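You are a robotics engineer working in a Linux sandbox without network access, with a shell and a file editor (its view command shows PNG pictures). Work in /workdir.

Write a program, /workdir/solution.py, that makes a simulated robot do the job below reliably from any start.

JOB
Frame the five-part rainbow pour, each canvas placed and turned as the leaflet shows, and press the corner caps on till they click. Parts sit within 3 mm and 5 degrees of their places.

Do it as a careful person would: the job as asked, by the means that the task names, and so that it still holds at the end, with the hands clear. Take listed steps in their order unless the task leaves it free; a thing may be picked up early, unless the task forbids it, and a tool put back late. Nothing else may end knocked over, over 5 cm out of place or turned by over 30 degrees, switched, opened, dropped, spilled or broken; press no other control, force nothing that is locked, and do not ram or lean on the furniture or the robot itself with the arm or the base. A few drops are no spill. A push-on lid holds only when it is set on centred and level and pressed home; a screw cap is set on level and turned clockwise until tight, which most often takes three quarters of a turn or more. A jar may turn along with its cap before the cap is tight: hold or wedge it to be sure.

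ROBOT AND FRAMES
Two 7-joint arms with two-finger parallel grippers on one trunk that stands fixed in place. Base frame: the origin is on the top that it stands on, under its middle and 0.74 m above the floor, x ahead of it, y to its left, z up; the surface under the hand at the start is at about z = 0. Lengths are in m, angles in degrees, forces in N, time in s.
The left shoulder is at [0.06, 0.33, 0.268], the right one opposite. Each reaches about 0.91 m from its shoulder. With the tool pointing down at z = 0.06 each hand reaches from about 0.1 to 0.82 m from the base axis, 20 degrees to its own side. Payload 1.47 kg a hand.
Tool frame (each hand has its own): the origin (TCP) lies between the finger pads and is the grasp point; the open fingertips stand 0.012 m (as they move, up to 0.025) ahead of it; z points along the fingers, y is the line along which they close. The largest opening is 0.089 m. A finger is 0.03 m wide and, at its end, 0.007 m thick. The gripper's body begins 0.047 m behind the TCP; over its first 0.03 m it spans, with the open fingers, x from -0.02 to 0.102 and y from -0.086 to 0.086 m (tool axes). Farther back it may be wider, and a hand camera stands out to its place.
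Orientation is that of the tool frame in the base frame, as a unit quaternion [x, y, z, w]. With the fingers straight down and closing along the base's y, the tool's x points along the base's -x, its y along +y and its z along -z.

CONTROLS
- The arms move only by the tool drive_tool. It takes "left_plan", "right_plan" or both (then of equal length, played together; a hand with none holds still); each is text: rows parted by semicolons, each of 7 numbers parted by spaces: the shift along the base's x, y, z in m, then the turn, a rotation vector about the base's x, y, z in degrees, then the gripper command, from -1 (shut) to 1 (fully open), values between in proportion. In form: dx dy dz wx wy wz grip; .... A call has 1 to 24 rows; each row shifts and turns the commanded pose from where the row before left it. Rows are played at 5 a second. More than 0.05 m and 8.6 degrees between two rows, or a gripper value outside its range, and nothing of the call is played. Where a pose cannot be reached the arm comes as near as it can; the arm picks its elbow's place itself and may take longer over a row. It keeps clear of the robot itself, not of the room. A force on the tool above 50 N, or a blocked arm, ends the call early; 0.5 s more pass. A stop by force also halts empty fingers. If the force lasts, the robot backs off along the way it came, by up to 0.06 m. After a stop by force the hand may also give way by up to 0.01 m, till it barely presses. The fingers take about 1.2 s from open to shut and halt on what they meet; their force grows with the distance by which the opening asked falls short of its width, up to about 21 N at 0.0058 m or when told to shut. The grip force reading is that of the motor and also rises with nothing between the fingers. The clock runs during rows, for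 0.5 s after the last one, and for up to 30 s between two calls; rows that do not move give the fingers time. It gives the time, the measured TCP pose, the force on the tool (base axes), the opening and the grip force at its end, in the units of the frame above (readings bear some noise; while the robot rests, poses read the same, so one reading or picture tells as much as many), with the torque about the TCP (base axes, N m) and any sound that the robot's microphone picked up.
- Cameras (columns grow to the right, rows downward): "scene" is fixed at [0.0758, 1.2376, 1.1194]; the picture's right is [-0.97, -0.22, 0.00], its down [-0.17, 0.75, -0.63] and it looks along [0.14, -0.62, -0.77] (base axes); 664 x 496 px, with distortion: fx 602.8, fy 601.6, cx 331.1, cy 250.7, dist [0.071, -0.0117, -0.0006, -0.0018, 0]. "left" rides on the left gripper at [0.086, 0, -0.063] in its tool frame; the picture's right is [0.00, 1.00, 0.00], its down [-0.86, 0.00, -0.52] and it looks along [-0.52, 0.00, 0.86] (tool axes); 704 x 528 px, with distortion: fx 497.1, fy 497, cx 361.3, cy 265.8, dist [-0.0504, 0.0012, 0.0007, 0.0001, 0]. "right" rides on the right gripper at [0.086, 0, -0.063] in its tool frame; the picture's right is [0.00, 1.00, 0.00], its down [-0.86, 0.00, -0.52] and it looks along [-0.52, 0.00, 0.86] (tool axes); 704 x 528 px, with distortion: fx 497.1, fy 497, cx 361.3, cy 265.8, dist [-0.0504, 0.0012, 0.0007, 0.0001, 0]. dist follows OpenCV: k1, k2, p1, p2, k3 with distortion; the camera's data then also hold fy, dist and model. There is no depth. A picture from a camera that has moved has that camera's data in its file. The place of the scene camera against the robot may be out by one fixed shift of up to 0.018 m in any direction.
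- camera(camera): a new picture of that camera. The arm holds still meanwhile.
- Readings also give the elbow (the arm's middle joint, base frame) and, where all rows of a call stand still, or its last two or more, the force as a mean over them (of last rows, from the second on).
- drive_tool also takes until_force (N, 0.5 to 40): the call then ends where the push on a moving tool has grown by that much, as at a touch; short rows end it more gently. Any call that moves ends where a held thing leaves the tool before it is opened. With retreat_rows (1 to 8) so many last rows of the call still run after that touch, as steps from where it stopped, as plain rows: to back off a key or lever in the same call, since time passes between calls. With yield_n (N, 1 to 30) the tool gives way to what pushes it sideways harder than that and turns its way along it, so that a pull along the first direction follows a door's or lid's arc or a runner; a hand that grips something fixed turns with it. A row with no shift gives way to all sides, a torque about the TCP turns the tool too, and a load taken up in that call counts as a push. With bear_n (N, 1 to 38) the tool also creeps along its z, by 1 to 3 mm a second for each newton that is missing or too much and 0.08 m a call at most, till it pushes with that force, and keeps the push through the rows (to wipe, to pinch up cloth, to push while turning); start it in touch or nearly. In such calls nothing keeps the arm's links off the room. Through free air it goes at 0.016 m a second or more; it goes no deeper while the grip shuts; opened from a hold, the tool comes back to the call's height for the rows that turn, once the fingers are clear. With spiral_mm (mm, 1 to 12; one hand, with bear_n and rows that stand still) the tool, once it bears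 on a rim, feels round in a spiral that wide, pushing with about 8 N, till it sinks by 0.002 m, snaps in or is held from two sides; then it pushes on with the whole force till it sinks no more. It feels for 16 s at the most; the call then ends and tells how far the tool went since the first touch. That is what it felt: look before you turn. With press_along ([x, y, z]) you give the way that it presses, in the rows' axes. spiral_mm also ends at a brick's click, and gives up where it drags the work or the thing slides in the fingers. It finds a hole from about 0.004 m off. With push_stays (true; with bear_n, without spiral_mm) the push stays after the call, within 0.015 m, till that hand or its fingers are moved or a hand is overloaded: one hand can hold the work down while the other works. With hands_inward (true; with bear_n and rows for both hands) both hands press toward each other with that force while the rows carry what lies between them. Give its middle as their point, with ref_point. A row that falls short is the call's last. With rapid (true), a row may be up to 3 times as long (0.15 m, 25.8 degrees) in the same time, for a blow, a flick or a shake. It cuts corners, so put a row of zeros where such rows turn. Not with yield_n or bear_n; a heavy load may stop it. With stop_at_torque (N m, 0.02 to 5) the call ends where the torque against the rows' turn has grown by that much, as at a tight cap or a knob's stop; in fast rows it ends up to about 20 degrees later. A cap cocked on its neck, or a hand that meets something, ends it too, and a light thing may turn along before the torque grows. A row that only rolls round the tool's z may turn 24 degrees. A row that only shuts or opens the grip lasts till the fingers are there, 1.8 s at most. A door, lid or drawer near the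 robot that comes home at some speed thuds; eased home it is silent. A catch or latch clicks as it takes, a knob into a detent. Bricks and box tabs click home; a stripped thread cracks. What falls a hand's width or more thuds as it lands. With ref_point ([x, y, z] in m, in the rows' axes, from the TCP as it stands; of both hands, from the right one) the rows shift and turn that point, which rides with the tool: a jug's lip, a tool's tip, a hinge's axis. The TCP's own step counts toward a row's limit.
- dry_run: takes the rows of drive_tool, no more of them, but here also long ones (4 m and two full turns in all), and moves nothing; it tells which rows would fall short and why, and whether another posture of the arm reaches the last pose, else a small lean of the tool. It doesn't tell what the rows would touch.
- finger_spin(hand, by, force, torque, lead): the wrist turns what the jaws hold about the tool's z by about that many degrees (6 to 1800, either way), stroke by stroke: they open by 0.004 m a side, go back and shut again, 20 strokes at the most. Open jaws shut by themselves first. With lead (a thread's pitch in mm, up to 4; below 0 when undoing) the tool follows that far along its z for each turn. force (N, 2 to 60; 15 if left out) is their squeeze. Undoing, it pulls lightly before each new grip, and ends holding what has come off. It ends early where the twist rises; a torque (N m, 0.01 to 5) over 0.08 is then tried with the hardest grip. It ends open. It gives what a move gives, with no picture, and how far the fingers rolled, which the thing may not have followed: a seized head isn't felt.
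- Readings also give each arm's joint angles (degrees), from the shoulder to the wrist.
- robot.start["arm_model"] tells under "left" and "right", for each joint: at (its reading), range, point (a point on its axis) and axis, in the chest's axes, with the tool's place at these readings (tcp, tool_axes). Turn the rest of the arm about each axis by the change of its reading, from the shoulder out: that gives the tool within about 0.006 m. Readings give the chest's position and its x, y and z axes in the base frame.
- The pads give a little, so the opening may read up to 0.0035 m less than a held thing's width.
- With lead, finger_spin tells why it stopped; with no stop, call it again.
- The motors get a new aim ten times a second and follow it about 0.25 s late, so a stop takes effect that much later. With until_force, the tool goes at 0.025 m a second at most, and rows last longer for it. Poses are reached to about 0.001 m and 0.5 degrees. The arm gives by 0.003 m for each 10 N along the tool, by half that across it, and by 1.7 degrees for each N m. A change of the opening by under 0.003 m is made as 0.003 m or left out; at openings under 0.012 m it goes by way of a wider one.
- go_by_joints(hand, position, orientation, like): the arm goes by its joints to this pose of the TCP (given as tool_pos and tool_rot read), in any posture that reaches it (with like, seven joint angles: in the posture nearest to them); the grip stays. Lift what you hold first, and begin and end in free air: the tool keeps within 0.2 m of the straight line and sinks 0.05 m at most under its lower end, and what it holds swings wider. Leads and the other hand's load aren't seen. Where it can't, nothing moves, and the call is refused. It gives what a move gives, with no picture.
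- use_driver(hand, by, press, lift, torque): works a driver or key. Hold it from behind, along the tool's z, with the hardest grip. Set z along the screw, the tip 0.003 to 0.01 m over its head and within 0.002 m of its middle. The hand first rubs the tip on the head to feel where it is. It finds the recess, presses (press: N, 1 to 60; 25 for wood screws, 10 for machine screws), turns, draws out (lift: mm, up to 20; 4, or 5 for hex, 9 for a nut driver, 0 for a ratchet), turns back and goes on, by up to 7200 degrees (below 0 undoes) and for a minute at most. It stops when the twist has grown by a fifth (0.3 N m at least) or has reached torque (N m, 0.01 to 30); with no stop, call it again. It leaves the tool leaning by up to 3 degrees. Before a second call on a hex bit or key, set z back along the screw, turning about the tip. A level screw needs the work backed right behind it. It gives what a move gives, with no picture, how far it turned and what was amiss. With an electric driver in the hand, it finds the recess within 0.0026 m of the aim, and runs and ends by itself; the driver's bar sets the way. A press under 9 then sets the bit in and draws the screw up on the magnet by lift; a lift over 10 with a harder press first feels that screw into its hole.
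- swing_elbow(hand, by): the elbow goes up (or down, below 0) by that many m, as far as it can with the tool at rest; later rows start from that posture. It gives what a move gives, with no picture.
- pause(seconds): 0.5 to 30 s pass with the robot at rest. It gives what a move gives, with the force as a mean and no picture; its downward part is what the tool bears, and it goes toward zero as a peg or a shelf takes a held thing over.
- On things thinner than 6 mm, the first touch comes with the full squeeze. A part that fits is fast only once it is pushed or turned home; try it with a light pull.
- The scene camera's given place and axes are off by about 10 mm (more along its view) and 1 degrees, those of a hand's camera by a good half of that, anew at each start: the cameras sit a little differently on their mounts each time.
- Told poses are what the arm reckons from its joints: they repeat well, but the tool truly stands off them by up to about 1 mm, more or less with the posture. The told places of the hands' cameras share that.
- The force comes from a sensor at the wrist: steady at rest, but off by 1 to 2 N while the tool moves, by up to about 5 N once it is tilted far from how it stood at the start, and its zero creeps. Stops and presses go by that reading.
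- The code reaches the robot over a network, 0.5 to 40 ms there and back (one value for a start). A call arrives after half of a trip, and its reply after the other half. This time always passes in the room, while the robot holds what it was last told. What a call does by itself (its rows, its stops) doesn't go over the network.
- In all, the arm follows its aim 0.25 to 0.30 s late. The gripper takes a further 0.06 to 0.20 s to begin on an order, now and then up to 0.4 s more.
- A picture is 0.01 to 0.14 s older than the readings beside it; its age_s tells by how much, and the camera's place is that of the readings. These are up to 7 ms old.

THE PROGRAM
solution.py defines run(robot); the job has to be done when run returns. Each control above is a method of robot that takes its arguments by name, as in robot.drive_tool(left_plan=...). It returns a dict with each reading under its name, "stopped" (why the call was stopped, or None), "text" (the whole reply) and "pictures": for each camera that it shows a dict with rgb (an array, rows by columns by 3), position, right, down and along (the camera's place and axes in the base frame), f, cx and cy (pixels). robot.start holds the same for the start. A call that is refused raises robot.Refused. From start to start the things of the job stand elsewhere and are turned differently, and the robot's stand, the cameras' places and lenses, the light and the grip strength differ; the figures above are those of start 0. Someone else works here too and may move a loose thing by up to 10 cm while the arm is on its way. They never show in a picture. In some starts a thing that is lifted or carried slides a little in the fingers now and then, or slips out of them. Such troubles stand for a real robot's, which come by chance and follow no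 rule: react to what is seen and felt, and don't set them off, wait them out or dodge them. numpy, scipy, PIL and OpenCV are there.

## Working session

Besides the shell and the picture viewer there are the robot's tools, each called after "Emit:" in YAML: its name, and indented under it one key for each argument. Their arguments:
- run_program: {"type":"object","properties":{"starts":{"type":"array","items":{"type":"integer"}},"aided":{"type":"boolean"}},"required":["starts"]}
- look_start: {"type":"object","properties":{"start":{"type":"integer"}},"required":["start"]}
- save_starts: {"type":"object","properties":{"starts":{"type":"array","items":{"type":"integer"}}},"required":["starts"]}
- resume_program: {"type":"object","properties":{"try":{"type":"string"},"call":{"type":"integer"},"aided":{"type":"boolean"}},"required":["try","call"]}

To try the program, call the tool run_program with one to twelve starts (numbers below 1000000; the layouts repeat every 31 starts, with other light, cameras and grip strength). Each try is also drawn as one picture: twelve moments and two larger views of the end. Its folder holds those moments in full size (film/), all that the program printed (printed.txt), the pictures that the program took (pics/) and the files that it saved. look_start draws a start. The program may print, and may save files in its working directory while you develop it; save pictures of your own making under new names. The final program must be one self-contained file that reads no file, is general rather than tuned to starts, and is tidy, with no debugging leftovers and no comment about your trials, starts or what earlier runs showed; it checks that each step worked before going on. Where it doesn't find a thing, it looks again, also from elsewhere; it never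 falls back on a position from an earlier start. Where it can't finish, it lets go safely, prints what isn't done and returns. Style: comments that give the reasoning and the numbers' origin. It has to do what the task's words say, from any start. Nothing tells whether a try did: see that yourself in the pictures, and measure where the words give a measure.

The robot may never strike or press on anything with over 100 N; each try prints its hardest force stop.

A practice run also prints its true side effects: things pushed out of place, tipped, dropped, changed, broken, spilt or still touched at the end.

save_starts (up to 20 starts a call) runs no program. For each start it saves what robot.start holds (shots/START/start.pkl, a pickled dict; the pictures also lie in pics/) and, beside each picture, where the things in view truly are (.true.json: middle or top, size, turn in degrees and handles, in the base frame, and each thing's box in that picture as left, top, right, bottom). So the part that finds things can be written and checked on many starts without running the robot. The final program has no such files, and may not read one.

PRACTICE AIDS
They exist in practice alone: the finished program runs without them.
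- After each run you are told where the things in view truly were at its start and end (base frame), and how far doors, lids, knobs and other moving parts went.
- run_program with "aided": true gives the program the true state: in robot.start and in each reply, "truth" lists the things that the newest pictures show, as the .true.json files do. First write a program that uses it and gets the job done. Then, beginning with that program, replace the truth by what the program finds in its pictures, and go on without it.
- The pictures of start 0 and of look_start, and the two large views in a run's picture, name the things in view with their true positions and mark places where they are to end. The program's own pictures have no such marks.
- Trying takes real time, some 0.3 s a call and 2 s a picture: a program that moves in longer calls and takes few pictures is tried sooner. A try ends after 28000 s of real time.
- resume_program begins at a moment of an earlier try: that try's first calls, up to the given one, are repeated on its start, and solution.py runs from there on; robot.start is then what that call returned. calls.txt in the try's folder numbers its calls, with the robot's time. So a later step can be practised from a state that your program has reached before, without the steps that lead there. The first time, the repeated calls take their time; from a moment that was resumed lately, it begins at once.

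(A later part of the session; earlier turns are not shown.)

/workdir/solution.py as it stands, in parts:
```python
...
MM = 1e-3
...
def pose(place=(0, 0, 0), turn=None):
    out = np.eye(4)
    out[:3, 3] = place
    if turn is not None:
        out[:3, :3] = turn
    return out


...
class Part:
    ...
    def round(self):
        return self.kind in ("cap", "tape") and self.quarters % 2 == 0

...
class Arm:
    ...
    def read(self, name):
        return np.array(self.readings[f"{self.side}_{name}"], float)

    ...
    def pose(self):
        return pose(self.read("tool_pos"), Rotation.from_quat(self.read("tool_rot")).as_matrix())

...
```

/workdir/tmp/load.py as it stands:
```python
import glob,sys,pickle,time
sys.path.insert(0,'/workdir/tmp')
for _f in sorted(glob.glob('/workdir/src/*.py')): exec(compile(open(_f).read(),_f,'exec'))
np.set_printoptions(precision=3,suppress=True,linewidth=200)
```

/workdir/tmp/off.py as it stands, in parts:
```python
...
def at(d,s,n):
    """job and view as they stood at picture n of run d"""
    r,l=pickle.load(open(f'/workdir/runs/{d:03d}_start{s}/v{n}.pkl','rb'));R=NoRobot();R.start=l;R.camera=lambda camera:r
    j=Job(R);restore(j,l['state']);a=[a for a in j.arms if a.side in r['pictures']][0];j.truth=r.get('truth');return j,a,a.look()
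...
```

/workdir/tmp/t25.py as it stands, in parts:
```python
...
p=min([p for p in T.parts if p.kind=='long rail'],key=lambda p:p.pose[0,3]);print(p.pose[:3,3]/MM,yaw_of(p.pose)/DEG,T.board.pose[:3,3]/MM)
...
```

```bash
cd /workdir && cat src/60_table.py
```

```text
# ---------------------------------------------------------------- knowing the table

HEADINGS = np.arange(0, 360, 30) * DEG
ALONE = np.eye(4)
UNLIKE = {"sway": 0.15, "blur": 0.4 * MM}  # by which pictures from unlike postures disagree
CLOSE = spread(0.7, 0.7, 0.7)  # by which one picture may differ from the mean of several
# The share of its outline that has to lie on edges for a part to count as seen. A rail needs more
# than the others: shifted along itself, it still has most of its outline on edges.
SURE = {"canvas": 0.55, "long rail": 0.72, "short rail": 0.72, "cap": 0.5}


class Table:
    """Where everything lies, found and kept up to date with the two hands' cameras."""

    def __init__(self, arms, room):
        self.arms, self.room = arms, room
        self.board, self.tape = Part("board"), Part("tape")
        self.parts = [Part("canvas", colour) for colour in COLOURS] + [
            Part(kind) for kind in ["long rail"] * 2 + ["short rail"] * 2 + ["cap"] * 4]
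        self.seated = {}  # each part that sits on the board, and its pose in the board's frame
        self.views, self.leaflet_view = [], None  # of the latest search, and where it was spotted
        self.vain = 0  # searches that did not find everything
        self.top = np.vstack([BASES, (0, 0)])  # places that are known to be on the table

    def known(self, but=()):
        but = [*but, *(self.seated if self.board.pose is None else ())]
        return [p for p in [self.board, self.tape] + self.parts
                if p.pose is not None and p not in but]

    def frame(self):
        """The board and what sits on it, as one rigid group."""
        return [(self.board.shape, ALONE)] + [(p.shape, on) for p, on in self.seated.items()]

    def put(self, part, place):
        part.pose = place
        corners = carry(place, part.shape.rim(1, 0))[:, :2]
        self.top = cv2.convexHull(np.vstack([self.top, corners]).astype(np.float32))[:, 0]
        if part is not self.tape:
            self.room.widen(corners)
        if part is self.board:
            for seated, on in self.seated.items():
                seated.pose = place @ on

    def lose(self, part):
        if part.pose is not None:
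            part.last_seen, part.pose = part.pose, None

    def hiders(self, views, but):
        return [(p.shape, p.pose) for p in self.known(but)] + [
            (view.arm.part.shape, view.tool @ view.arm.hold) for view in views if view.arm.part]

    def measure(self, part, views, leeway, start=None, **options):
        """Fit a part's outline; for the board, also that of all that sits on it, with its play."""
        whole = part is self.board
        if whole and self.seated:
            options["blur"] = 0.4 * MM
        hiders = self.hiders(views, [part, *(self.seated if whole else ())])
        return fit(views, self.frame() if whole else [(part.shape, ALONE)],
                   part.pose if start is None else start, leeway, hiders, **options)

    def refit(self, part, view):
        """Measure a lying part anew, and tell whether it is still about where it was."""
        lifted = part.pose[2, 3] != 0
        measure = functools.partial(self.measure, part, [view],
                                    part.leeway(2.5, 1.5 if lifted else 0.5, lifted))
        result = measure(part.pose)
        if result.share < SURE[part.kind] + 0.1:  # seen only from afar, it may be 10 mm off
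            wide = max((measure(measure(pose(shift) @ part.pose).pose)
                        for shift in grid(span(0.006, 3), span(0.006, 3), 0)),
                       key=lambda other: other.share - 5 * norm((other.pose - part.pose)[:3, 3]))
            trace("wide", part.name, result.share, wide.share, (wide.pose - part.pose)[:3, 3] / MM)
            result = wide if wide.share > SURE[part.kind] + 0.12 else result
        if result.share < SURE[part.kind]:
            return False
        self.put(part, result.pose if lifted else level(result.pose))
        return True

    def look_at(self, points, distance, arms=None, headings=HEADINGS, **options):
        """A picture of some points, by the arm that gets there best; None if neither does."""
        offers = [(arm.viewpoint(points, distance, headings, **options), arm)
                  for arm in arms or self.arms if not arm.part]
        offers = [(offer[0] + norm(np.mean(points, 0) - arm.chain.shoulder), arm, *offer[1:])
                  for offer, arm in offers if offer]
        for _, arm, posture, tool in sorted(offers, key=first):
            try:
                arm.travel(posture, tool)
            except Setback as setback:
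                print("A viewpoint is left out:", setback)
                continue
            if arm.planner(OPEN).slack(posture[None], CARRY_HEIGHT)[0] > 0:
                arm.grip(OPEN)  # wide open, the fingers hide least
            return arm.look()
        return None

    def look_round(self, points, distance):
        """Pictures of some points from above and from two unlike sides, as far as the arms get."""
        views = [self.look_at(points, distance)]
        for _ in range(2):
            used = np.array([yaw_of(view.tool) for view in views[1:] if view])
            headings = [h for h in HEADINGS if np.all(np.abs(wrap(used - h)) > 80 * DEG)]
            views.append(self.look_at(points, distance, headings=headings, tilts=(0, 8))
                         or self.look_at(points, distance + 0.08, headings=headings))
        return [view for view in views if view]

    # ---- finding

    def board_pattern(self):
        """The board's pattern, less what the seated parts hide, and with their own colours."""
        groups = []
        for bits, points in pattern(self.board):
            for part, on in self.seated.items():
                gap = box_gap(carry(inv(on), points), part.shape.centre, part.shape.half)
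                points = points[gap > (0.012 if bits == DARK else 0.002)]
            if len(points):
                groups.append((bits, points))
        own = [(pattern(p)[0][0], carry(on, pattern(p)[0][1])) for p, on in self.seated.items()]
        if not own:
            return groups
        anything = functools.reduce(operator.or_, [bits for bits, _ in own], DARK)
        return [(anything, pattern(self.board)[0][1])] + groups + own

    def covered(self, view, bits):
        """Mask of the leaflet and of the known things that have one of these colours."""
        solids = [carry(p.pose, piece) for p in self.known() if colours(p) & bits
                  for piece in p.shape.pieces[int(p is self.board and not bits & DARK):]]
        if self.room.leaflet is not None:
            solids.append(carry(self.room.leaflet, LEAFLET_CORNERS * (1, 0.85, 1)))
        return view.cover(solids, 3) & view.shown

    def novel(self, view, part):
        """The picture's classes for finding a part that may lie on or against known things."""
        bit = pattern(part)[0][0]
        return (view.classes | HIDDEN * self.covered(view, DARK)  # on the board, black doesn't show
                | np.where(self.covered(view, bit), OLD, NEW * (view.classes & bit > 0)))

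    def take_in(self, view, wanted):
        """Find the wanted parts in a picture. Returns the leftover places of their colours."""
        leftover = []
        for name in dict.fromkeys(part.name for part in wanted):
            alike = [part for part in wanted if part.name == name and part.pose is None]
            while alike:
                part = alike.pop()
                if part.strayed:
                    leftover += [(part, np.median(points, 0)) for points, _ in patches(
                        view, self.novel(view, part), NEW, LEAST_AREA[part.kind] / 3)]
                    break
                classes = np.where(self.covered(view, ANY), PLAIN, view.classes)
                groups = self.board_pattern() if part is self.board else pattern(part)
                places, others = spot(view, classes, part, groups)
                if part.last_seen is not None:  # the board: it may only have been nudged
                    places.append(part.last_seen)
                if not any(self.accept(part, view, place) for place in places):
                    if part is not self.tape:
                        leftover += [(part, p) for p in others + [p[:3, 3] for p in places]]
                    break
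        return leftover

    def accept(self, part, view, place):
        """Take a find if the picture shows nearly all of it and its outline lies on edges."""
        if view.sees(carry(place, part.shape.rim(0.01, 0.01))).mean() < 0.8:
            return False
        result = self.measure(part, [view], part.leeway(4, 1 if view.arm.calibrated else 6), place)
        if result.share < 0.7 or self.reach(result.pose[:3, 3]) > 0.9:  # false finds show about 0.5
            return False
        self.put(part, level(result.pose))
        return True

    def examine(self, part, near):
        """Find how a strayed part lies near a place: it may have tipped, or lie on something."""
        size = part.shape.half.max() + 0.02
        views = self.look_round(near + grid(span(0.8 * size, 3), span(0.8 * size, 3), 0),
                                0.13 + 1.5 * size)
        pictures = [(view, self.novel(view, part)) for view in views]
        found = [points for view, classes in pictures
                 for points, _ in patches(view, classes, NEW, LEAST_AREA[part.kind] / 6)
                 if norm(points - near).min() < size + 0.02]
        if not found:
            return
        part.tip(0)
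        groups = [(NEW, pattern(part)[0][1])] + pattern(part)
        place, share = match(pictures, groups, guesses_in(np.vstack(found)), lifted=True)
        trace("match", part.name, place[:3, 3] / MM, tilt_of(place) / DEG, share)
        if share[0] < 0.25:
            return
        if self.over_board(carry(place, part.shape.rim(1, 0))).all():
            place[2, 3] = max(place[2, 3], BOARD_TOP)
        share, quarters, place = self.attitude(part, views, place)
        trace("examined", share, quarters, place[:3, 3] / MM, yaw_of(place) / DEG, tilt_of(place) / DEG)
        part.tip(quarters)
        foot = carry(place, part.shape.rim(1, 0))[:, 2]
        if foot.max() < 4 * MM:  # it lies on the table itself
            place = level(self.measure(part, views, part.leeway(2, 1), level(place), **UNLIKE).pose)
        if share > 0.55 and foot.min() > -5 * MM:
            self.put(part, place)
            for other in self.known([part, self.board, self.tape, *self.seated]):
                skin = carry(inv(place) @ other.pose, other.shape.skin)
                if box_gap(skin, 0, part.shape.half).min() < 0.04:  # it may have been hit
                    self.refit(other, views[0])

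    def attitude(self, part, views, rough):
        """Share, quarter turns and pose of the best fit in all views, from a rough pose."""
        def tried(quarters, start):
            part.tip(quarters)
            for mm in (4, 2):
                start = self.measure(part, views, part.leeway(mm, mm, True), start, **UNLIKE).pose
            shares = [self.measure(part, [view], CLOSE, start, sway=0.15).share for view in views]
            return np.mean([s for s in shares if s > 0] or 0), quarters, start

        fits = [tried(quarters, rough @ flat(0, 0, heading * DEG))
                for quarters, heading in ATTITUDES[part.kind]]
        share, quarters, place = max(fits, key=first)
        if part.kind == "cap" and quarters % 2 == 0:  # its outline is much the same either way up
            bore = [fit([view], [(BORE, ALONE)], fits[1][2], CLOSE).share for view in views]
            share, quarters, place = fits[int(np.median(bore) > 0.62)]  # more than a glint's arc
        part.tip(quarters)
        for jolt in np.random.default_rng(0).normal(size=(16, 6)) * 2 * part.leeway(2, 3, True):
            if share < 0.75:  # it may lie more aslant than its colours told
                jolted = tried(quarters, place @ nudge(jolt))
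                share, _, place = max((share, quarters, place), jolted, key=first)
        return share, quarters, place

    def find_leaflet(self, view):
        """Spot the leaflet. If just one row of colours shows, the other is to its left or right."""
        place, colours_seen = spot_leaflet(view)
        for half_width in (0.2, 0.1):
            if 4 <= colours_seen < 8:
                row = on_leaflet(0.126 + span(half_width, 5), 0.06)
                view = self.look_at(carry(place, row), 0.5)
                place, colours_seen = spot_leaflet(view) if view else (place, colours_seen)
        if colours_seen >= 8:
            self.room.set_leaflet(place)
            self.leaflet_view = view

    def search(self, wanted, around=(0.38, 0.1), reuse=False):
        """Look over the table, outward from a place, till the leaflet and these parts are found.

        Patches of a wanted colour are looked at first. A second round looks from closer by and
        from other sides, and each search in vain changes the viewpoints of the next.
        """
        def missing():
            return self.room.leaflet is None or any(p.pose is None for p in wanted)

        earlier, self.views = self.views if reuse else [], []
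        for distance, turn in ((0.52 - 0.04 * (self.vain % 3), 0), (0.36, 15)):
            headings = HEADINGS + (turn + 7 * self.vain) * DEG
            unseen = grid(np.arange(-0.3, 0.85, 0.04), span(1.08, 55), 0.01)
            unseen, leads, followed = unseen[self.in_range(unseen, around)], [], [UP]
            while missing():
                unseen = unseen[self.room.gaps(unseen, unknown=False) > 0.01]
                leads = [(part, p) for part, p in leads if self.in_range(p, around)
                         and self.may_lie(part, p) and norm(np.array(followed) - p).min() > 0.05]
                if earlier:
                    view = earlier.pop(0)
                elif leads:
                    part, place = leads.pop(np.argmin([norm(p[:2] - around) for _, p in leads]))
                    followed.append(place)
                    if part.strayed:
                        self.examine(part, place)
                        continue
                    size = min(part.shape.half.max(), 0.1) + 0.01
                    view = self.look_at(place + grid(span(size, 3), span(size, 3), 0),
                                        distance * (0.6 + 4 * size), headings=headings)
                elif len(unseen):
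                    worth = np.exp(-norm(unseen[:, :2] - around) / 0.15)
                    close = norm(unseen[:, None] - unseen) < 0.28 * distance
                    chosen = close[np.argmax(close @ worth)]
                    view = self.look_at(unseen[chosen], distance, headings=headings)
                    unseen = unseen[~chosen]
                else:
                    break
                if view:
                    self.views.append(view)
                    if self.room.leaflet is None:
                        self.find_leaflet(view)
                    leads += self.take_in(view, [self.tape] + wanted)
                    inner = cv2.erode(view.shown.astype(np.uint8), np.ones((41, 41), np.uint8))
                    steep = unit(view.camera[:3, 3] - unseen)[:, 2] > 0.6
                    unseen = unseen[~(steep & (view.lookup(inner, view.pixels(unseen)) > 0))]
        self.views += earlier
        self.vain += missing()
        return not missing()

    def in_range(self, points, around):
        """Whether places are within reach, and ahead of the mast or near where a search began."""
        return (self.reach(points) < 0.81) & ((points[..., 0] > -0.08)
                                              | (norm(points[..., :2] - around) < 0.3))

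    def may_lie(self, part, point):
        """Whether a missing part may be at a place; only a strayed one may touch others."""
        return (part.pose is None and self.room.gaps(point, unknown=False) > 0
                and (part.strayed or self.gaps(point[None])[0] > 0.005))

    def reach(self, points):
        return np.minimum(*(arm.distance(points) for arm in self.arms))

    def gaps(self, points, but=()):
        """Distance of points from the known parts, on the level."""
        gaps = [box_gap(carry(inv(p.pose), points)[:, :2], p.shape.centre[:2], p.shape.half[:2])
                for p in self.known(but)]
        return np.min(gaps + [np.ones(len(points))], 0)

    def has_room(self, part, place):
        """Whether a part can be laid at a place, with 30 mm round it for the fingers."""
        rim, board = carry(place, part.shape.rim(0.015, 0.01)), self.board
        if board.pose is None:  # it was pushed or moved: most likely by little, at most by 0.1 m
            if box_gap(carry(inv(board.last_seen), rim), 0, board.shape.half).min() < 0.11:
                return False
        return (self.gaps(rim, [part]).min() > 0.03 and self.room.gaps(rim).min() > 0.04
                and self.on_top(rim))

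    def over_board(self, points):
        board = self.board
        place = board.last_seen if board.pose is None else board.pose
        return box_gap(carry(inv(place), points)[:, :2], 0, board.shape.half[:2]) < 0.005

    def in_frame(self, part):
        """Whether a cap or a canvas lies on the board, and down among the blocks."""
        return ("rail" not in part.kind and part.pose[2, 3] < BLOCK_TOP - MM
                and self.over_board(carry(part.pose, part.shape.rim(1, 0))).all())

    def on_top(self, points):
        return all(cv2.pointPolygonTest(self.top, (float(x), float(y)), True) > -0.02
                   for x, y, _ in points)

    def slides_freely(self, shift):
        """Whether the board keeps a finger's room from other parts along a shift, and 8 mm from
        the robot and the leaflet, or as much as it has now."""
        rim = carry(self.board.pose, self.board.shape.rim(0.01, 0.005))
        rims = np.linspace(rim, rim + shift, 2 + int(norm(shift) / 0.01))
        gaps = np.array([(self.gaps(rim, [self.board, *self.seated]).min(),
                          self.room.gaps(rim).min()) for rim in rims])
        return np.all(gaps >= np.minimum(gaps[0], (0.016, 0.008))) and self.on_top(rims[-1])

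    def ways_out(self, part):
        """Shifts that run a hemmed-in part into nothing, the most freeing first."""
        points = np.vstack([carry(p.pose, p.shape.skin) for p in self.known([part])])
        points, offers = points[points[:, 2] > part.pose[2, 3] + 5 * MM], []
        square = yaw_of(self.board.pose if self.in_frame(part) else part.pose)
        ways, half = rot(2, HEADINGS + square)[..., 0], part.shape.half[:2]
        low = np.flatnonzero(points[:, 2] < part.pose[2, 3] + 9 * MM)  # the tips pass over these
        for length, way in itertools.product((0.035, 0.018, 0.008), ways):
            places = [pose(far * way) @ part.pose for far in np.linspace(0, length, 8)]
            rims = [carry(place, part.shape.rim(0.015, 0.01)) for place in places]
            gaps = np.array([np.append(box_gap(carry(inv(place), points)[:, :2], 0, half),
                                       self.room.gaps(rim) / 3)
                             for place, rim in zip(places, rims)])
            crowding = np.exp(-np.delete(gaps, low, 1) / 0.008).sum(1)
            if gaps.min() > min(gaps[0].min(), 0) - 2 * MM and self.on_top(rims[-1]):
                offers.append((crowding[-1] / crowding[0], length * way))
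        if part.kind == "canvas":  # cocked on its own block, it drops home when it is centred
            block = self.board.pose @ flat((COLOURS.index(part.colour) - 2) * PITCH, 0)
            home = (block - part.pose)[:3, 3] * (1, 1, 0)
            if 2 * MM < norm(home) < 0.012:
                offers.append((0, home + 2 * MM * unit(home)))
        return [shift for _, shift in sorted(offers, key=first)]

    def calibrate(self, arm):
        """Find how the camera sits on the hand, by seeing the board from several sides.

        The mount may be off by 15 mm and a degree, and the pins leave 0.5 mm of play. Its turn
        about the line of sight hardly shows here; that is read off the parts in the fingers.
        """
        blocks = carry(self.board.pose, grid(np.arange(-2, 3) * PITCH, 0, BLOCK_TOP))
        unhandy = np.abs(arm.distance(blocks) - 0.36) + 0.3 * norm(blocks - blocks[2])
        middle = blocks[np.argmin(unhandy)]
        away = np.arctan2(*(middle - arm.chain.shoulder)[1::-1])
        views = [self.look_at(middle + grid(span(0.02, 2), span(0.02, 2), 0), distance, [arm],
                              away + DEG * (turn + span(30, 5)), tilts=tilts)
                 for distance, turn, tilts in ((0.36, -100, (15, 0, 31)), (0.18, -110, (0, 15)),
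                                               (0.2, 0, (0, 15, 31)), (0.18, 110, (0, 15)),
                                               (0.32, 90, (15, 0, 31)))]
        views = [view for view in views if view]
        if len(views) < 3:
            raise Setback(f"the {arm.side} camera cannot see the board from enough sides")
        for scale in (1, 1, 0.5):
            result = self.measure(self.board, views, scale * spread(5, 5, yaw=1),
                                  mount_leeway=scale * spread(4, 4, 8, 0.5, 0.5), sway=0.1)
            arm.mount = arm.mount @ result.mount
            self.put(self.board, result.pose)
        if result.share < 0.7:
            arm.mount = MOUNT
            self.lose(self.board)
            raise Setback(f"the {arm.side} camera's pictures of the board do not agree")
        arm.calibrated = True
        self.views += views
```

```bash
cd /workdir && cat tmp/t25.py; cat tmp/t4.py; ls; ls runs 2>/dev/null | tail; cat tmp/sl.sh
```

```text
import sys,json;__name__='x';exec(open('/workdir/tmp/t4.py').read())
def trace(*a): print(*a)
ims=[]
j,_,_=at(68,104,45);T=j.table;a=j.arms[1]
p=min([p for p in T.parts if p.kind=='long rail'],key=lambda p:p.pose[0,3]);print(p.pose[:3,3]/MM,yaw_of(p.pose)/DEG,T.board.pose[:3,3]/MM)
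for n in (253,297,319):
    f=f'/workdir/runs/067_start104/pics/{n}_right';pic=json.load(open(f+'.json'));pic['rgb']=cv2.imread(f+'.png')[...,::-1]
    tool=pose(pic['position'],np.array([pic[k] for k in ('right','down','along')]).T)@inv(MOUNT)
    a.readings['right_tool_pos']=tool[:3,3];a.readings['right_tool_rot']=Rotation.from_matrix(tool[:3,:3]).as_quat();a.readings['right_grip_width']=OPEN
    v=View(pic,a);v.balls=v.balls+10
    r=T.measure(p,[v],p.leeway(2.5,.5));print(n,r.share,(r.pose-p.pose)[:3,3]/MM)
    ims.append(zoom(v,[(p.shape,r.pose)],carry(p.pose,np.array([(s*.16,0,.01) for s in(-1,1)]))[np.argmin(carry(p.pose,np.array([(s*.16,0,.01) for s in(-1,1)]))[:,1])],150,1.5))
sheet(ims,3,1)
import sys;sys.path.insert(0,'/workdir/tmp');exec(open('/workdir/tmp/off.py').read());U=spread(1,1,1,1,1,1)
import os,re
np.set_printoptions(precision=2,suppress=True,linewidth=200)
def mnt(m): return np.concatenate(between(np.eye(4),inv(MOUNT)@m))/U
E0=View.edges
def E1(self,pixels,normals,reach,G=2.2):
    image = cv2.GaussianBlur((self.rgb.astype(np.float32)/255)**G, (0, 0), 0.6)
    steps = np.arange(-reach - 1.5, reach + 1.6, 0.5)
    line = pixels[:, None] + steps[:, None] * normals[:, None]
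    aside = normals[:, None, ::-1] * (1, -1)
    profile = sum(cv2.remap(image, (line + k * aside).astype(np.float32), None, cv2.INTER_CUBIC) for k in (-1.5, 0, 1.5)) / 3
    lv=255*np.maximum(profile,0)**(1/G)
    slope = norm(profile[:, 2:] - profile[:, :-2])
    before, here, after = slope[:, :-2], slope[:, 1:-1], slope[:, 2:]
    peak = (here > before) & (here >= after) & self.lookup(self.framed, line[:, 2:-2])
    place = steps[2:-2] + 0.25 * (before - after) / np.minimum(before - 2 * here + after, -1e-9)
    height = np.maximum(norm(lv[:,3:-1]-lv[:,1:-3]) - 2.5, 0) * peak
    best = np.argsort(-height, 1)[:, :4]
    height = np.take_along_axis(height, best, 1)
    return np.take_along_axis(place * peak, best, 1), height / (height + 6)
def info(D):
    N=len(glob.glob(D+'/v*.pkl'));out=[]
    for n in range(N):
        r,l=pickle.load(open(f'{D}/v{n}.pkl','rb'));st=l['state'];out.append((list(r['pictures'])[0],[a['calibrated'] for a in st['arms']]))
        if st['surveyed']: break
    return out,[a['mount'] for a in pickle.load(open(f'{D}/v{N-1}.pkl','rb'))[1]['state']['arms']]
if __name__=='__main__':
  for D in sorted(glob.glob('/workdir/runs/0%s_start*'%sys.argv[1])):
    d,s=map(int,re.findall(r'(\d+)_start(\d+)',D)[0]);I,final=info(D)
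    for k,side in enumerate(('left','right')):
        e=next(n for n,(h,c) in enumerate(I) if c[k]);ns=[n for n in range(e-5,e) if I[n][0]==side]
        j,a,_=at(d,s,ns[-1]);vs=[at(d,s,n)[2] for n in ns];T=j.table;b0=T.board.pose;o=[]
        for v in vs: v.arm=a
        for E,roll in ((E0,0),(E0,.5),(E1,0),(E1,.5)):
            View.edges=E;a.mount=MOUNT.copy();T.board.pose=b0
            for scale in (1,1,.5):
                r=T.measure(T.board,vs,scale*spread(5,5,yaw=1),mount_leeway=scale*spread(4,4,8,.5,.5,roll));a.mount=a.mount@r.mount;T.board.pose=r.pose
            o.append('%.2f z%5.1f r%5.2f'%(r.share,*mnt(a.mount)[[2,5]]))
        print(d,s,side[0],' | '.join(o),'final roll %5.2f'%mnt(final[k])[5],flush=True)
__pycache__
mk.sh
pics
runs
shots
solution.py
src
start0
tmp
067_start107
067_start108
067_start109
067_start110
067_start111
067_start112
067_start113
067_start114
067_start115
068_start104
#!/bin/sh
grep -v 'alone\|peck\|press\|above\| board [01]\| seat \| hold \| pin \|advance\|match\| down \[\|slid \|wide\|pushed' /workdir/runs/0$1_start$2/log.txt | sed 's/^ *//; s/  */ /g; s/\(\.[0-9]\)[0-9] \([0-9-]\)/\1 \2/g; s/Setback: //; s/ canvas//; s/examined/ex/' | cut -c1-${3:-64} | uniq | tr '\n' '|'; echo; echo
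```

```bash
cd /workdir && sed -i "s/p=min(\[p for p in T.parts if p.kind=='long rail'\]/p=min([p for p in T.parts if p.kind=='long rail' and p.pose is not None and p not in T.seated]/" tmp/t25.py && cat tmp/off.py | head -50; tmp/sl.sh 68 104 60 | cut -c1-2500; cat runs/067_start104/printed.txt
```

```text
exec(open('/workdir/tmp/load.py').read())
from lay import layout
class FA:
    def __init__(s,side): s.side=side;s.mount=MOUNT.copy();s.chain=Chain(side);s.calibrated=False
def mkview(pic,l,arm):
    h=arm.side;arm.pose=pose(l[h+'_tool_pos'],Rotation.from_quat(l[h+'_tool_rot']).as_matrix());arm.width=l[h+'_grip_width'];B=[]
    for s in('left','right'):
        c=Chain(s);b=list(zip(c.balls(np.array(l[s+'_joint angles'])*DEG*c.signs,l[s+'_grip_width']),RADII));B+=b[:-9] if s==h else b
    return View(pic,arm,B)
def loadview(f,arms):
    r,l=pickle.load(open(f,'rb'));h=list(r['pictures'])[0];return mkview(r['pictures'][h],l,arms[h])
PAL=np.zeros((256,3),'u1')
for i in range(256):
    cs=[c for b,c in((PLAIN,(200,200,200)),(DARK,(70,70,70)),(WOOD,(40,100,170)),(RED,(0,0,255)),(YELLOW,(0,255,255)),(GREEN,(0,200,0)),(BLUE,(255,0,0)),(PURPLE,(200,0,160))) if i&b]
    if cs: PAL[i]=np.mean(cs,0)
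def draw(im,v,shape,T,col=(0,255,0)):
    u=outline_in(v,[(shape,np.eye(4))],inv(v.camera)@T,[])[1]
    for p in u: cv2.circle(im,tuple(np.rint(p).astype(int)),1,col,-1)
def sheet(ims,cols,sc,f='/workdir/tmp/a.png'):
    ims=[cv2.resize(i,None,fx=sc,fy=sc,interpolation=cv2.INTER_AREA) for i in ims]
    while len(ims)%cols: ims.append(ims[0]*0)
    cv2.imwrite(f,np.vstack([np.hstack(ims[i:i+cols]) for i in range(0,len(ims),cols)]))
def tname(t): return t['name'].replace(' mini','').replace('frame ','').replace('corner ','').replace('backboard','board').replace('masking ','')
exec(open('/workdir/tmp/dev_head.py').read())
class NoRobot:
    class Refused(Exception): pass
def at(d,s,n):
    """job and view as they stood at picture n of run d"""
    r,l=pickle.load(open(f'/workdir/runs/{d:03d}_start{s}/v{n}.pkl','rb'));R=NoRobot();R.start=l;R.camera=lambda camera:r
    j=Job(R);restore(j,l['state']);a=[a for a in j.arms if a.side in r['pictures']][0];j.truth=r.get('truth');return j,a,a.look()
def zoom(v,things,c,half=80,sc=4):
    u=np.clip(np.rint(v.pixels(np.array([c]))[0]).astype(int),half,np.array(v.size)-half)-half
    im=cv2.resize(v.rgb[u[1]:u[1]+2*half,u[0]:u[0]+2*half,::-1],None,fx=sc,fy=sc,interpolation=cv2.INTER_CUBIC)
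    for p in outline_in(v,things,inv(v.camera),[])[1]: cv2.circle(im,tuple(np.rint((p-u+.5)*sc-.5).astype(int)),1,(0,255,0),-1)
    return im
v16 == purple left 0.2 0.00|v20 == blue left 0.3 0.00|v24 == green right 0.8 0.50|v28 == yellow left 1.7 1.40|v32 == red left 2.8 0.90|v39 == slide right [ 10. -20. 0.] 0.00|v41 == long rail left 0.0 0.00|v46 relay? 3.7 0.0 3.26|v46 == long rail right 3.7 1.50|v54 == short rail left 0.2 0.00|v58 == short rail left 2.9 1.35|the fingers did not close on the short rail|v63 ex 0.8 0 [ 218.6 -329.6 -0.41] 46.8 0.36|v63 relay? 3.8 2.8 2.51|v63 == short rail left 3.8 2.55|v73 == slide right [50. 30. 0.] 0.00|v75 == cap right 0.1 0.00|v80 == cap left 0.2 0.00|v85 == cap left 1.6 0.00|v90 relay? 5.7 5.2 2.20|v90 == cap left 5.7 2.50|The frame is finished.|

Setback: the long rail is no longer where it was
Setback: the long rail is no longer where it was
Setback: the long rail is no longer where it was
Setback: the long rail is no longer where it was
Setback: the long rail is no longer where it was
The frame is finished.
```

```bash
cd /workdir && cat src/80_job.py
```

```text
# ---------------------------------------------------------------- fitting the parts

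# How high over its seat a part first meets its block or pins, and the turns that leave it alike.
ENTRY = {"canvas": BLOCK_TOP - BOARD_TOP, "long rail": PIN_TOP - BOARD_TOP,
         "short rail": PIN_TOP - BOARD_TOP - RAIL_HEIGHT / 2,
         "cap": PIN_TOP - BOARD_TOP - RAIL_HEIGHT}
# How high over its seat the firm grip ends. A canvas only sinks over its block once it has sprung
# back from the grip; a cap slips on freely till 2 mm are left, and would then slide in the fingers.
RELEASE = {"canvas": ENTRY["canvas"] - MM, "long rail": 0.5 * MM, "short rail": 0.5 * MM,
           "cap": 2.5 * MM}
ALIKE = {"canvas": (0,), "long rail": (0, 180), "short rail": (0, 180), "cap": range(0, 360, 30)}
PROUD = 1.5 * MM  # a cap stands this high till it is pressed
# Circles (x, y, radius) round the arms' columns and the mast in which no hand can stand upright.
CROWDED = np.array([(*BASES[0], 0.165), (*BASES[1], 0.165), (0, 0, 0.125)])
# How far past its entry a part is eased by feel, and where (mm) it is tried while it bears on
# something. A cap: on a spiral with 1.2 mm between its points and its turns. A rail: to and fro
# across it, which also swings its second hole about the pin that the first has found.
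EASED = {"long rail": 0.012, "short rail": 0.014, "cap": 0.0055}
SPIRAL = [0.19 * a * rot(2, a)[0, :2] for a in np.sqrt(12.6 * np.arange(1, 20))]
ZIGZAG = [(along, across) for along in (0, 1.2, -1.2) for across in (1, 2, 0.7, -0.7, -2, -1, 0)]


class Assembly(Handling):
    """Sets parts into their seats on the board."""

    def places(self, part, seat):
        return [self.table.board.pose @ seat.pose @ flat(0, 0, turn * DEG)
                for turn in ALIKE[part.kind]]

    def sight(self, arm, on_board):
        """Measure the held part and the board in one picture, so that the camera's own errors
        drop out, and return the part's place."""
        view, table = arm.look(), self.table
        if not self.check_hold(arm, view):
            raise Setback(f"the {arm.part.name} does not lie in the fingers as it should")
        self.check_board(view)
        place = table.board.pose @ on_board
        if arm.part.kind == "cap":  # by now, little but the pin itself shows of the board
            pin = fit([view], [(PIN_END, ALONE)], place, spread(1, 1))
            trace("pin", pin.share, (inv(place) @ pin.pose)[:3, 3] / MM, pin.pose[:3, 3] / MM)
            if pin.share > 0.6:
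                place = pin.pose
        return place

    def set_in(self, arm, seat, place):
        part, on_board = arm.part, inv(self.table.board.pose) @ place
        self.hover(arm, part, Grasp(0, inv(arm.hold)), place)
        place, clicks = self.sight(arm, on_board), arm.clicks
        outward = np.sign(on_board[:2, 1] @ on_board[:2, 3])  # for a rail, along its y
        for along in (0, 0) if part.kind == "cap" else (0, 0, 2, -2):
            arm.drive(raised(place, ENTRY[part.kind] + 0.014) @ inv(arm.hold))  # pin just in sight
            place = entered = self.sight(arm, on_board) @ flat(along * MM, 0)
            if part.kind != "canvas":  # a block's rounded edges take a canvas from 2 mm off
                probes = SPIRAL if part.kind == "cap" else np.multiply(ZIGZAG, (1, outward))
                entered = self.ease(arm, place, probes)
            if entered is not None:
                break
        else:
            raise Setback(f"the {part.name} does not find its way onto the pins")
        arm.feel(raised(entered, RELEASE[part.kind]) @ inv(arm.hold), 6)
        height = (inv(place) @ arm.pose @ arm.hold)[2, 3]
        trace("down", (inv(place) @ arm.pose @ arm.hold)[:3, 3] / MM)
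        if height > RELEASE[part.kind] + 3.5 * MM:
            raise Setback(f"the {part.name} does not go down into its place")
        if part.kind == "canvas":  # let go here, it might tip off its block as it springs back
            arm.grip(LIGHT_HOLD)
            arm.play(still=3)
            arm.play([raised(arm.aim, -5 * MM)], 0.002)
            arm.aim = arm.pose
        if part.kind == "long rail":  # set outward against its pins, it leaves the short rails room
            arm.drive(pose(1.6 * MM * outward * place[:3, 1]) @ arm.aim)
        self.let_go(arm, raised(place, PROUD * (part.kind == "cap")))
        view = arm.look()
        seat.part, self.table.seated[part] = part, inv(self.table.board.pose) @ part.pose
        seat.pressed = arm.clicks > clicks  # a cap with an easy fit may have gone home already
        self.check_board(view)
        self.check_seat(seat, [view])

    def ease(self, arm, place, probes):
        """Ease the held part onto its pins; returns the place at which it went on, or None.

        A hole takes its pin from about 0.7 mm off, and the arm misses its aim by nearly as much.
        So the part goes down 2 mm at a time, and whenever it bears on something, it is rubbed
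        about under a push of 3 N till it hangs free again. Rubbing also eases the load, so it has
        only found its way when the next step down is free as well.
        """
        kind, tried, at, down, was_free = arm.part.kind, 0, place, 2.2 * MM, True
        free = arm.line_up(raised(place, ENTRY[kind] + 3.5 * MM) @ inv(arm.hold))
        trace("above", (inv(place) @ arm.pose @ arm.hold)[:2, 3] / MM, yaw_of(inv(place) @ arm.pose @ arm.hold) / DEG)
        while down < EASED[kind]:
            load = arm.weigh(raised(at, ENTRY[kind] - down) @ inv(arm.hold)) - free
            trace("peck", tried, down / MM, (inv(raised(place, ENTRY[kind])) @ arm.pose @ arm.hold)[:3, 3] / MM, load[:3] @ place[:3, :3], load[3:] @ place[:3, 1])
            # Resting, the readings scatter by 0.3 N and 0.03 N m. A pin that the hole's wall leans
            # on bears some load by friction. One end of a rail shows best by its torque: it bears
            # only 1 N before the rail swings in the fingers.
            most = 1 + 0.5 * norm(load[:2])
            if load[2] < most and (kind == "cap" or abs(load[3:] @ place[:3, 1]) < 0.08 * most):
                at = pose(0.3 * MM * load[:3] * (1, 1, 0)) @ at  # eased off the wall
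                if was_free:
                    place, tried = at, 0
                was_free, down = True, down + 2 * MM
            elif tried < len(probes):
                was_free, at = False, place @ flat(*MM * probes[tried])
                tried, down = tried + 1, down + 0.4 * MM * np.clip(3 - load[2], -2, 2)
            else:
                arm.drive(raised(at, ENTRY[kind] + 3.5 * MM) @ inv(arm.hold))
                return None
        return at

    def check_seat(self, seat, views):
        """Make sure that a part lies in its seat, in doubt by more pictures from close by."""
        part, table = seat.part, self.table
        place = part.pose
        for _ in range(2):
            views = views or self.frame_views(carry(place, part.shape.rim(0.1, 0.01)),
                                              0.16 + part.shape.half.max())
            several = len(views) > 1  # a single picture cannot tell height from place
            result = table.measure(part, views, part.leeway(1.2, 2 if several else 0.6, several),
                                   place, blur=0.3 * MM)
            trace("seat", part.name, result.share, np.concatenate(between(place, result.pose)) / spread(1, 1, 1, 1, 1, 1))
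            upside_down = part.kind == "canvas" and any(is_reversed(view, place) for view in views)
            part.pose, views = result.pose, None
            if result.share > 0.5 and not upside_down and self.count_in(part, seat):
                return
        self.count_out(seat)
        table.lose(part)
        raise Setback(f"the {part.name} is not seen to sit in its place")

    def frame_views(self, points, distance):
        """Pictures from several sides, each camera's place corrected by where it sees the frame."""
        board, views = self.table.board, []
        for view in self.table.look_round(points, distance):
            result = self.table.measure(board, [view], spread(2, 2, 1, yaw=0.3))
            if result.share > 0.45:
                view.tool = board.pose @ inv(result.pose) @ view.tool
                views.append(view)
        if not views:
            self.table.lose(board)
            raise Setback("the board is no longer where it was")
        return views

    def inspect(self, seats):
        """Go over a finished step and the canvases: setting one part in may unsettle another."""
        board = self.table.board
        views = self.frame_views(carry(board.pose, grid(span(0.17, 5), span(0.04, 2), 0.02)), 0.36)
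        for seat in seats:
            seat.checked = False
            self.check_seat(seat, views)
            seat.checked = True

    def count_in(self, part, seat):
        """Take a part as seated if no corner of it is more than the task's 3 mm off."""
        table, proud = self.table, PROUD * (part.kind == "cap" and not seat.pressed)
        half = part.shape.half * (UP if part.kind == "cap" else 1)  # of a cap, its axis counts
        corners = box_corners(part.shape.centre, half)
        for place in self.places(part, seat):
            play = inv(raised(place, proud)) @ part.pose
            if not part.quarters and norm(carry(play, corners) - corners).max() < 3 * MM:
                x, y = np.clip(play[:2, 3], -0.6 * MM, 0.6 * MM)  # all that blocks and pins allow
                seat.part, part.pose = part, place @ flat(x, y, z=proud)
                table.seated[part] = inv(table.board.pose) @ part.pose
                return True
        return False

    def count_out(self, seat):
        del self.table.seated[seat.part]
        seat.part, seat.pressed, seat.checked = None, False, False

    def make_room(self, seats):
        """Slide the frame off the robot if it lies too close for a hand or a rail at these seats.

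        It goes by as little as will do, held by the middle canvas. Tells whether it was moved.
        """
        table, board = self.table, self.table.board
        places = np.array([(board.pose @ seat.pose)[:2, 3] for seat in seats])
        shifts = grid(np.arange(0, 0.24, 0.01), span(0.12, 25), 0)
        apart = norm((shifts[:, None, :2] + places)[:, :, None] - CROWDED[:, :2])
        rims = shifts[:, None] + carry(board.pose, board.shape.rim(0.02, PIN_TOP))
        lack = np.maximum((CROWDED[:, 2] - apart).max((1, 2)), 0.025 - table.room.gaps(rims).min(1))
        lack = np.maximum(lack, 0) + 0.05 * norm(shifts)
        better = [k for k in np.argsort(lack) if lack[k] < lack[np.argmin(norm(shifts))] - 0.012]
        shift = next((shifts[k] for k in better if table.slides_freely(shifts[k])), None)
        handle = next((part for part in table.seated if part.colour == COLOURS[2]), None)
        if shift is None or handle is None:
            return False
        _, arm, grasp, _ = self.best_move(handle, [handle.pose], [pose(shift) @ handle.pose],
                                          ways=top_grasps(handle))
        if arm is None:
            return False
        trace("== slide", arm.side, shift / MM, grasp.cost)
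        arm.grip(GRIPS["canvas"].loose)
        self.hover(arm, handle, grasp, handle.pose)
        self.check_board(arm.look())
        self.close_on(arm, handle, grasp, GRIPS["canvas"].tight)
        try:
            arm.drive(pose(shift) @ arm.aim, step=0.005, until_force=20)
        finally:
            table.put(board, flat(*(arm.pose - handle.pose @ grasp.tool)[:2, 3]) @ board.pose)
            arm.grip(GRIPS["canvas"].loose)
        arm.withdraw()
        self.check_board(arm.look())
        return True

    def press(self, seat):
        """Press a cap home with the shut fingertips, harder and harder till it clicks."""
        cap = seat.part
        _, arm, way, _ = self.best_move(cap, [cap.pose], ways=presses(cap))
        if arm is None:
            raise Setback("no arm gets at a cap to press it")
        arm.grip(GRIPS["cap"].loose)
        self.hover(arm, cap, way, cap.pose)
        view = arm.look()
        self.check_board(view)
        seen = self.table.measure(cap, [view], spread(1, 1, 0.5))
        goal = (seen.pose if seen.share > 0.6 else cap.pose) @ way.tool
        arm.grip(0)
        high, clicks = arm.aim, arm.clicks
        arm.drive(raised(goal, 0.01))
        free, force = arm.line_up(raised(goal, 4 * MM))[:3], np.zeros(3)
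        # Push fits take up to 35 N, and the robot stops by itself at 50 N. The arm gives by
        # 0.4 mm a newton along the tool; giving way sideways keeps the push straight.
        for _ in range(20):
            goal = pose((*(0.12 * MM * force[:2]), -min(2.5, 0.4 * (45 - norm(force))) * MM)) @ goal
            force = arm.weigh(goal)[:3] - free
            trace("press", way.cost, (arm.pose - cap.pose @ way.tool)[:3, 3] / MM, force)
            if norm(force) > (15 if arm.clicks > clicks else 42):  # after the click, quite home
                break
        arm.drive(raised(arm.pose, 6 * MM), high)
        if arm.clicks == clicks:
            seat.vain_presses += 1
            self.check_seat(seat, [])
            raise Setback("a cap did not click")
        seat.pressed = True
        self.table.seated[cap] = seat.pose


# ---------------------------------------------------------------- the job

# Steps in a row without progress, a setback counting as three. The longest way back is that of a
# cap from a corner of the frame: some 15 steps to get it out, and up to 7 to set it upright.
PATIENCE = 75


class Job:
    def __init__(self, robot):
        self.room, readings = Room(), dict(robot.start)
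        self.arms = [Arm(robot, side, self.room, readings) for side in ("left", "right")]
        self.arms[0].other, self.arms[1].other = self.arms[::-1]
        self.room.widen(np.vstack([arm.balls() for arm in self.arms]))
        self.table = Table(self.arms, self.room)
        self.hands = Assembly(self.table)
        self.steps = leaflet_steps()
        self.seats = [seat for step in self.steps for seat in step]
        self.surveyed, self.knocked, self.vain_searches = False, False, collections.Counter()

    def open_seats(self):
        """The seats still to be done in the leaflet's earliest unfinished step."""
        steps = ([seat for seat in step if not seat.done] for step in self.steps)
        return next((seats for seats in steps if seats), [])

    def progress(self):
        return sum(bool(seat.part) + seat.filled + seat.done for seat in self.seats)

    def survey(self):
        table = self.table
        for arm in self.arms:
            if not arm.calibrated:
                table.calibrate(arm)
                table.find_leaflet(table.leaflet_view)  # by the told mount it was up to 25 mm off
        for caps in (False, True):  # caps last: a bit of the yellow canvas might pass for one
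            table.search([part for part in table.parts if (part.kind == "cap") == caps], reuse=True)
        self.surveyed = True

    def find_board(self):
        board = self.table.board
        for arm in self.arms:  # till the leaflet is found, the hands stay above its height
            if self.room.leaflet is None and arm.aim[0, 3] > 0.1:
                arm.drive(raised(arm.aim, max(LEAFLET[2] + 0.07 - arm.aim[2, 3], 0)), step=0.04)
        if board.pose is None or self.room.leaflet is None:
            if not self.table.search([board]):
                raise Setback("the board or the leaflet is not to be found")
            # The bare board is the same both ways round: its top is the side toward the leaflet's.
            if not self.table.seated and board.pose[:3, 1] @ self.room.leaflet[:3, 1] < 0:
                self.table.put(board, board.pose @ flat(0, 0, np.pi))

    def advance(self):
        """Do the next thing that the state of the table calls for."""
        table, hands = self.table, self.hands
        hands.begin_step()
        for arm in self.arms:
            self.free_hand(arm)
        if self.knocked:  # the leaflet is the one tall thing that can move
            self.knocked, self.room.leaflet = False, None
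        self.find_board()
        if not self.surveyed:
            self.survey()
        seats = [seat for seat in self.open_seats() if not seat.filled]
        loose = [part for part in table.parts if part not in table.seated]
        parts = [part for part in loose if part.name in [seat.name for seat in seats]]
        capped = [seat for seat in seats if seat.part and (seat.vain_presses < 3 or not parts)]
        lost = [part for part in loose if part.strayed or part in parts and part.pose is None]
        inside = [part for part in loose if part.pose is not None and table.in_frame(part)]
        if lost:
            self.find(lost[0], seats)
        elif inside:
            self.take_out(inside[0])
        elif not seats:
            hands.inspect(list(dict.fromkeys(self.steps[0] + self.open_seats())))
        elif capped:  # a cap that will not click waits till the others are on
            hands.press(min(capped, key=lambda seat: seat.vain_presses))
        elif not parts:
            raise Setback(f"a {seats[0].name} is missing")
        else:  # what has fallen may lie in the way of the rest, so it goes first
            fallen = [part for part in parts if part.quarters or part.pose[2, 3] != 0]
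            seats = [seat for seat in seats if not seat.part]
            if fallen or not hands.make_room(seats):
                self.bring(fallen or parts, seats)

    def find(self, part, seats):
        around = self.table.board.pose if part.last_seen is None else part.last_seen
        if not self.table.search([part], around[:2, 3]):
            part.last_seen = around  # the next search reckons with its lying any way up
            self.vain_searches[part] += 1
            if self.vain_searches[part] == 3:  # the rest is done without it, as far as that goes
                self.table.parts.remove(part)
            raise Setback(f"a {part.name} is not to be found")
        for seat in seats:  # it may have fallen into place
            if seat.name == part.name and not seat.part:
                self.hands.count_in(part, seat)

    def take_out(self, fallen):
        """Get a fallen part out of the frame. Canvases that hem a cap in have to come out first."""
        hands, part = self.hands, fallen
        if part.kind == "cap" and hands.best_move(part, [part.pose])[0] > 12:
            gaps = [(box_gap(carry(inv(p.pose), part.pose[:3, 3]), 0, p.shape.half), p)
                    for p in self.table.known() if p.kind == "canvas"]
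            _, part = min(gaps + [(0.025, part)], key=first)
        for seat in self.steps[0]:
            if seat.part is part:
                hands.count_out(seat)
        hands.shift(part, [grasp for grasp in grasps(part) if grasp.cost == 0])
        if part is not fallen:  # it shows better now, and may have rolled
            self.table.lose(fallen)

    def bring(self, parts, seats):
        """Take the handiest of these parts to its seat, or a step on its way there."""
        hands = self.hands
        for part in parts:
            if part.quarters:
                return hands.turn_up(part)
        pairs = [(part, seat) for part in parts for seat in seats if part.name == seat.name]
        moves = [hands.best_move(part, [part.pose], hands.places(part, seat))
                 for part, seat in pairs]
        (cost, arm, grasp, places), (part, seat) = min(zip(moves, pairs), key=lambda m: m[0][0])
        if cost > 3:
            take = hands.best_move(part, [part.pose])
            give = hands.best_move(part, hands.places(part, seat))
            trace("relay?", cost, take[0], give[0])
            if give[1] is None:
                raise Setback(f"no arm gets at the place of the {part.name}")
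            if cost > min(take[0], 5) + give[0] + 3:  # worth laying it down and taking it anew
                return hands.shift(part, [give[2]], give[1])
        trace("==", part.name, arm.side, cost, grasp.cost)
        hands.pick(arm, part, grasp)
        return hands.set_in(arm, seat, places[1])

    def free_hand(self, arm):
        """After a setback: lift the hand clear, and lay down what it still holds."""
        if arm.part and not arm.holds:
            arm.part.last_seen, arm.part = arm.pose, None
        if not arm.part and arm.opening < arm.width - MM:
            arm.grip(arm.width + 0.01)
        if arm.pose[2, 3] < 0.085:
            arm.drive(raised(arm.aim, 0.1 - arm.aim[2, 3]))
        if arm.part:
            place = self.hands.free_place(arm.part, [(arm, [Grasp(0, inv(arm.hold))])])
            self.hands.lay_down(arm, place)

    def finish(self):
        for arm in self.arms:
            try:
                self.free_hand(arm)
                arm.travel(arm.rest(ASIDE))
            except (Setback, Knock, arm.robot.Refused) as setback:
                print("While clearing the hands:", setback)
        left = [f"{seat.name} ({seat.lack})" for seat in self.seats if not seat.done]
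        print("Not done: " + ", ".join(left) if left else "The frame is finished.")


def run(robot):
    job = Job(robot)
    best, tries = 0, 0
    while job.open_seats() and tries < PATIENCE:
        try:
            job.advance()
        except Exception as setback:  # also a refused call, or a picture that allows no fit
            print("Setback:", setback)
            job.hands.note_setback()
            job.knocked |= isinstance(setback, Knock)
            tries += 2
        progress = job.progress()
        best, tries = max(best, progress), 0 if progress > best else tries + 1
    job.finish()
```

```bash
cd /workdir; python3 - <<'E'
import sys;__name__='x'
exec(open('/workdir/tmp/t4.py').read())
for n in (44,45,46,47,48):
    j,a,v=at(68,104,n);T=j.table
    print(n,a.side,[(None if p.pose is None else (p.pose[:3,3]/MM).round(), p in T.seated) for p in T.parts if p.kind=='long rail'])
E
ls runs/067_start104/pics | sed -n 1,400p | tr '\n' ' ' | cut -c1-100; cat tmp/load.py
```

```text
44 left [(None, False), (array([368., 243.,   0.]), False)]
45 left [(None, False), (array([368., 243.,   0.]), False)]
46 left [(array([318., 219.,  11.]), False), (array([368., 243.,   0.]), False)]
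47 right [(array([318., 219.,  11.]), True), (array([368., 243.,   0.]), False)]
48 right [(array([318., 219.,  11.]), True), (array([369., 242.,   0.]), False)]
000_left.json 000_left.png 000_right.json 000_right.png 000_scene.json 000_scene.png 006_left.json 0
import glob,sys,pickle,time
sys.path.insert(0,'/workdir/tmp')
for _f in sorted(glob.glob('/workdir/src/*.py')): exec(compile(open(_f).read(),_f,'exec'))
np.set_printoptions(precision=3,suppress=True,linewidth=200)
```

```bash
cd /workdir && sed -i "s/at(68,104,45)/at(68,104,47)/" tmp/t25.py && python3 tmp/t25.py
```

```text
[368.36 243.24   0.  ] 91.18491070079499 [243.66 211.57   0.49]
253 0.7712145322667754 [-0.93 -0.91 -0.07]
297 0.6834384665423819 [-0.84 -1.06 -0.06]
319 0.9230782915727688 [-0.07 -0.99 -0.23]
```

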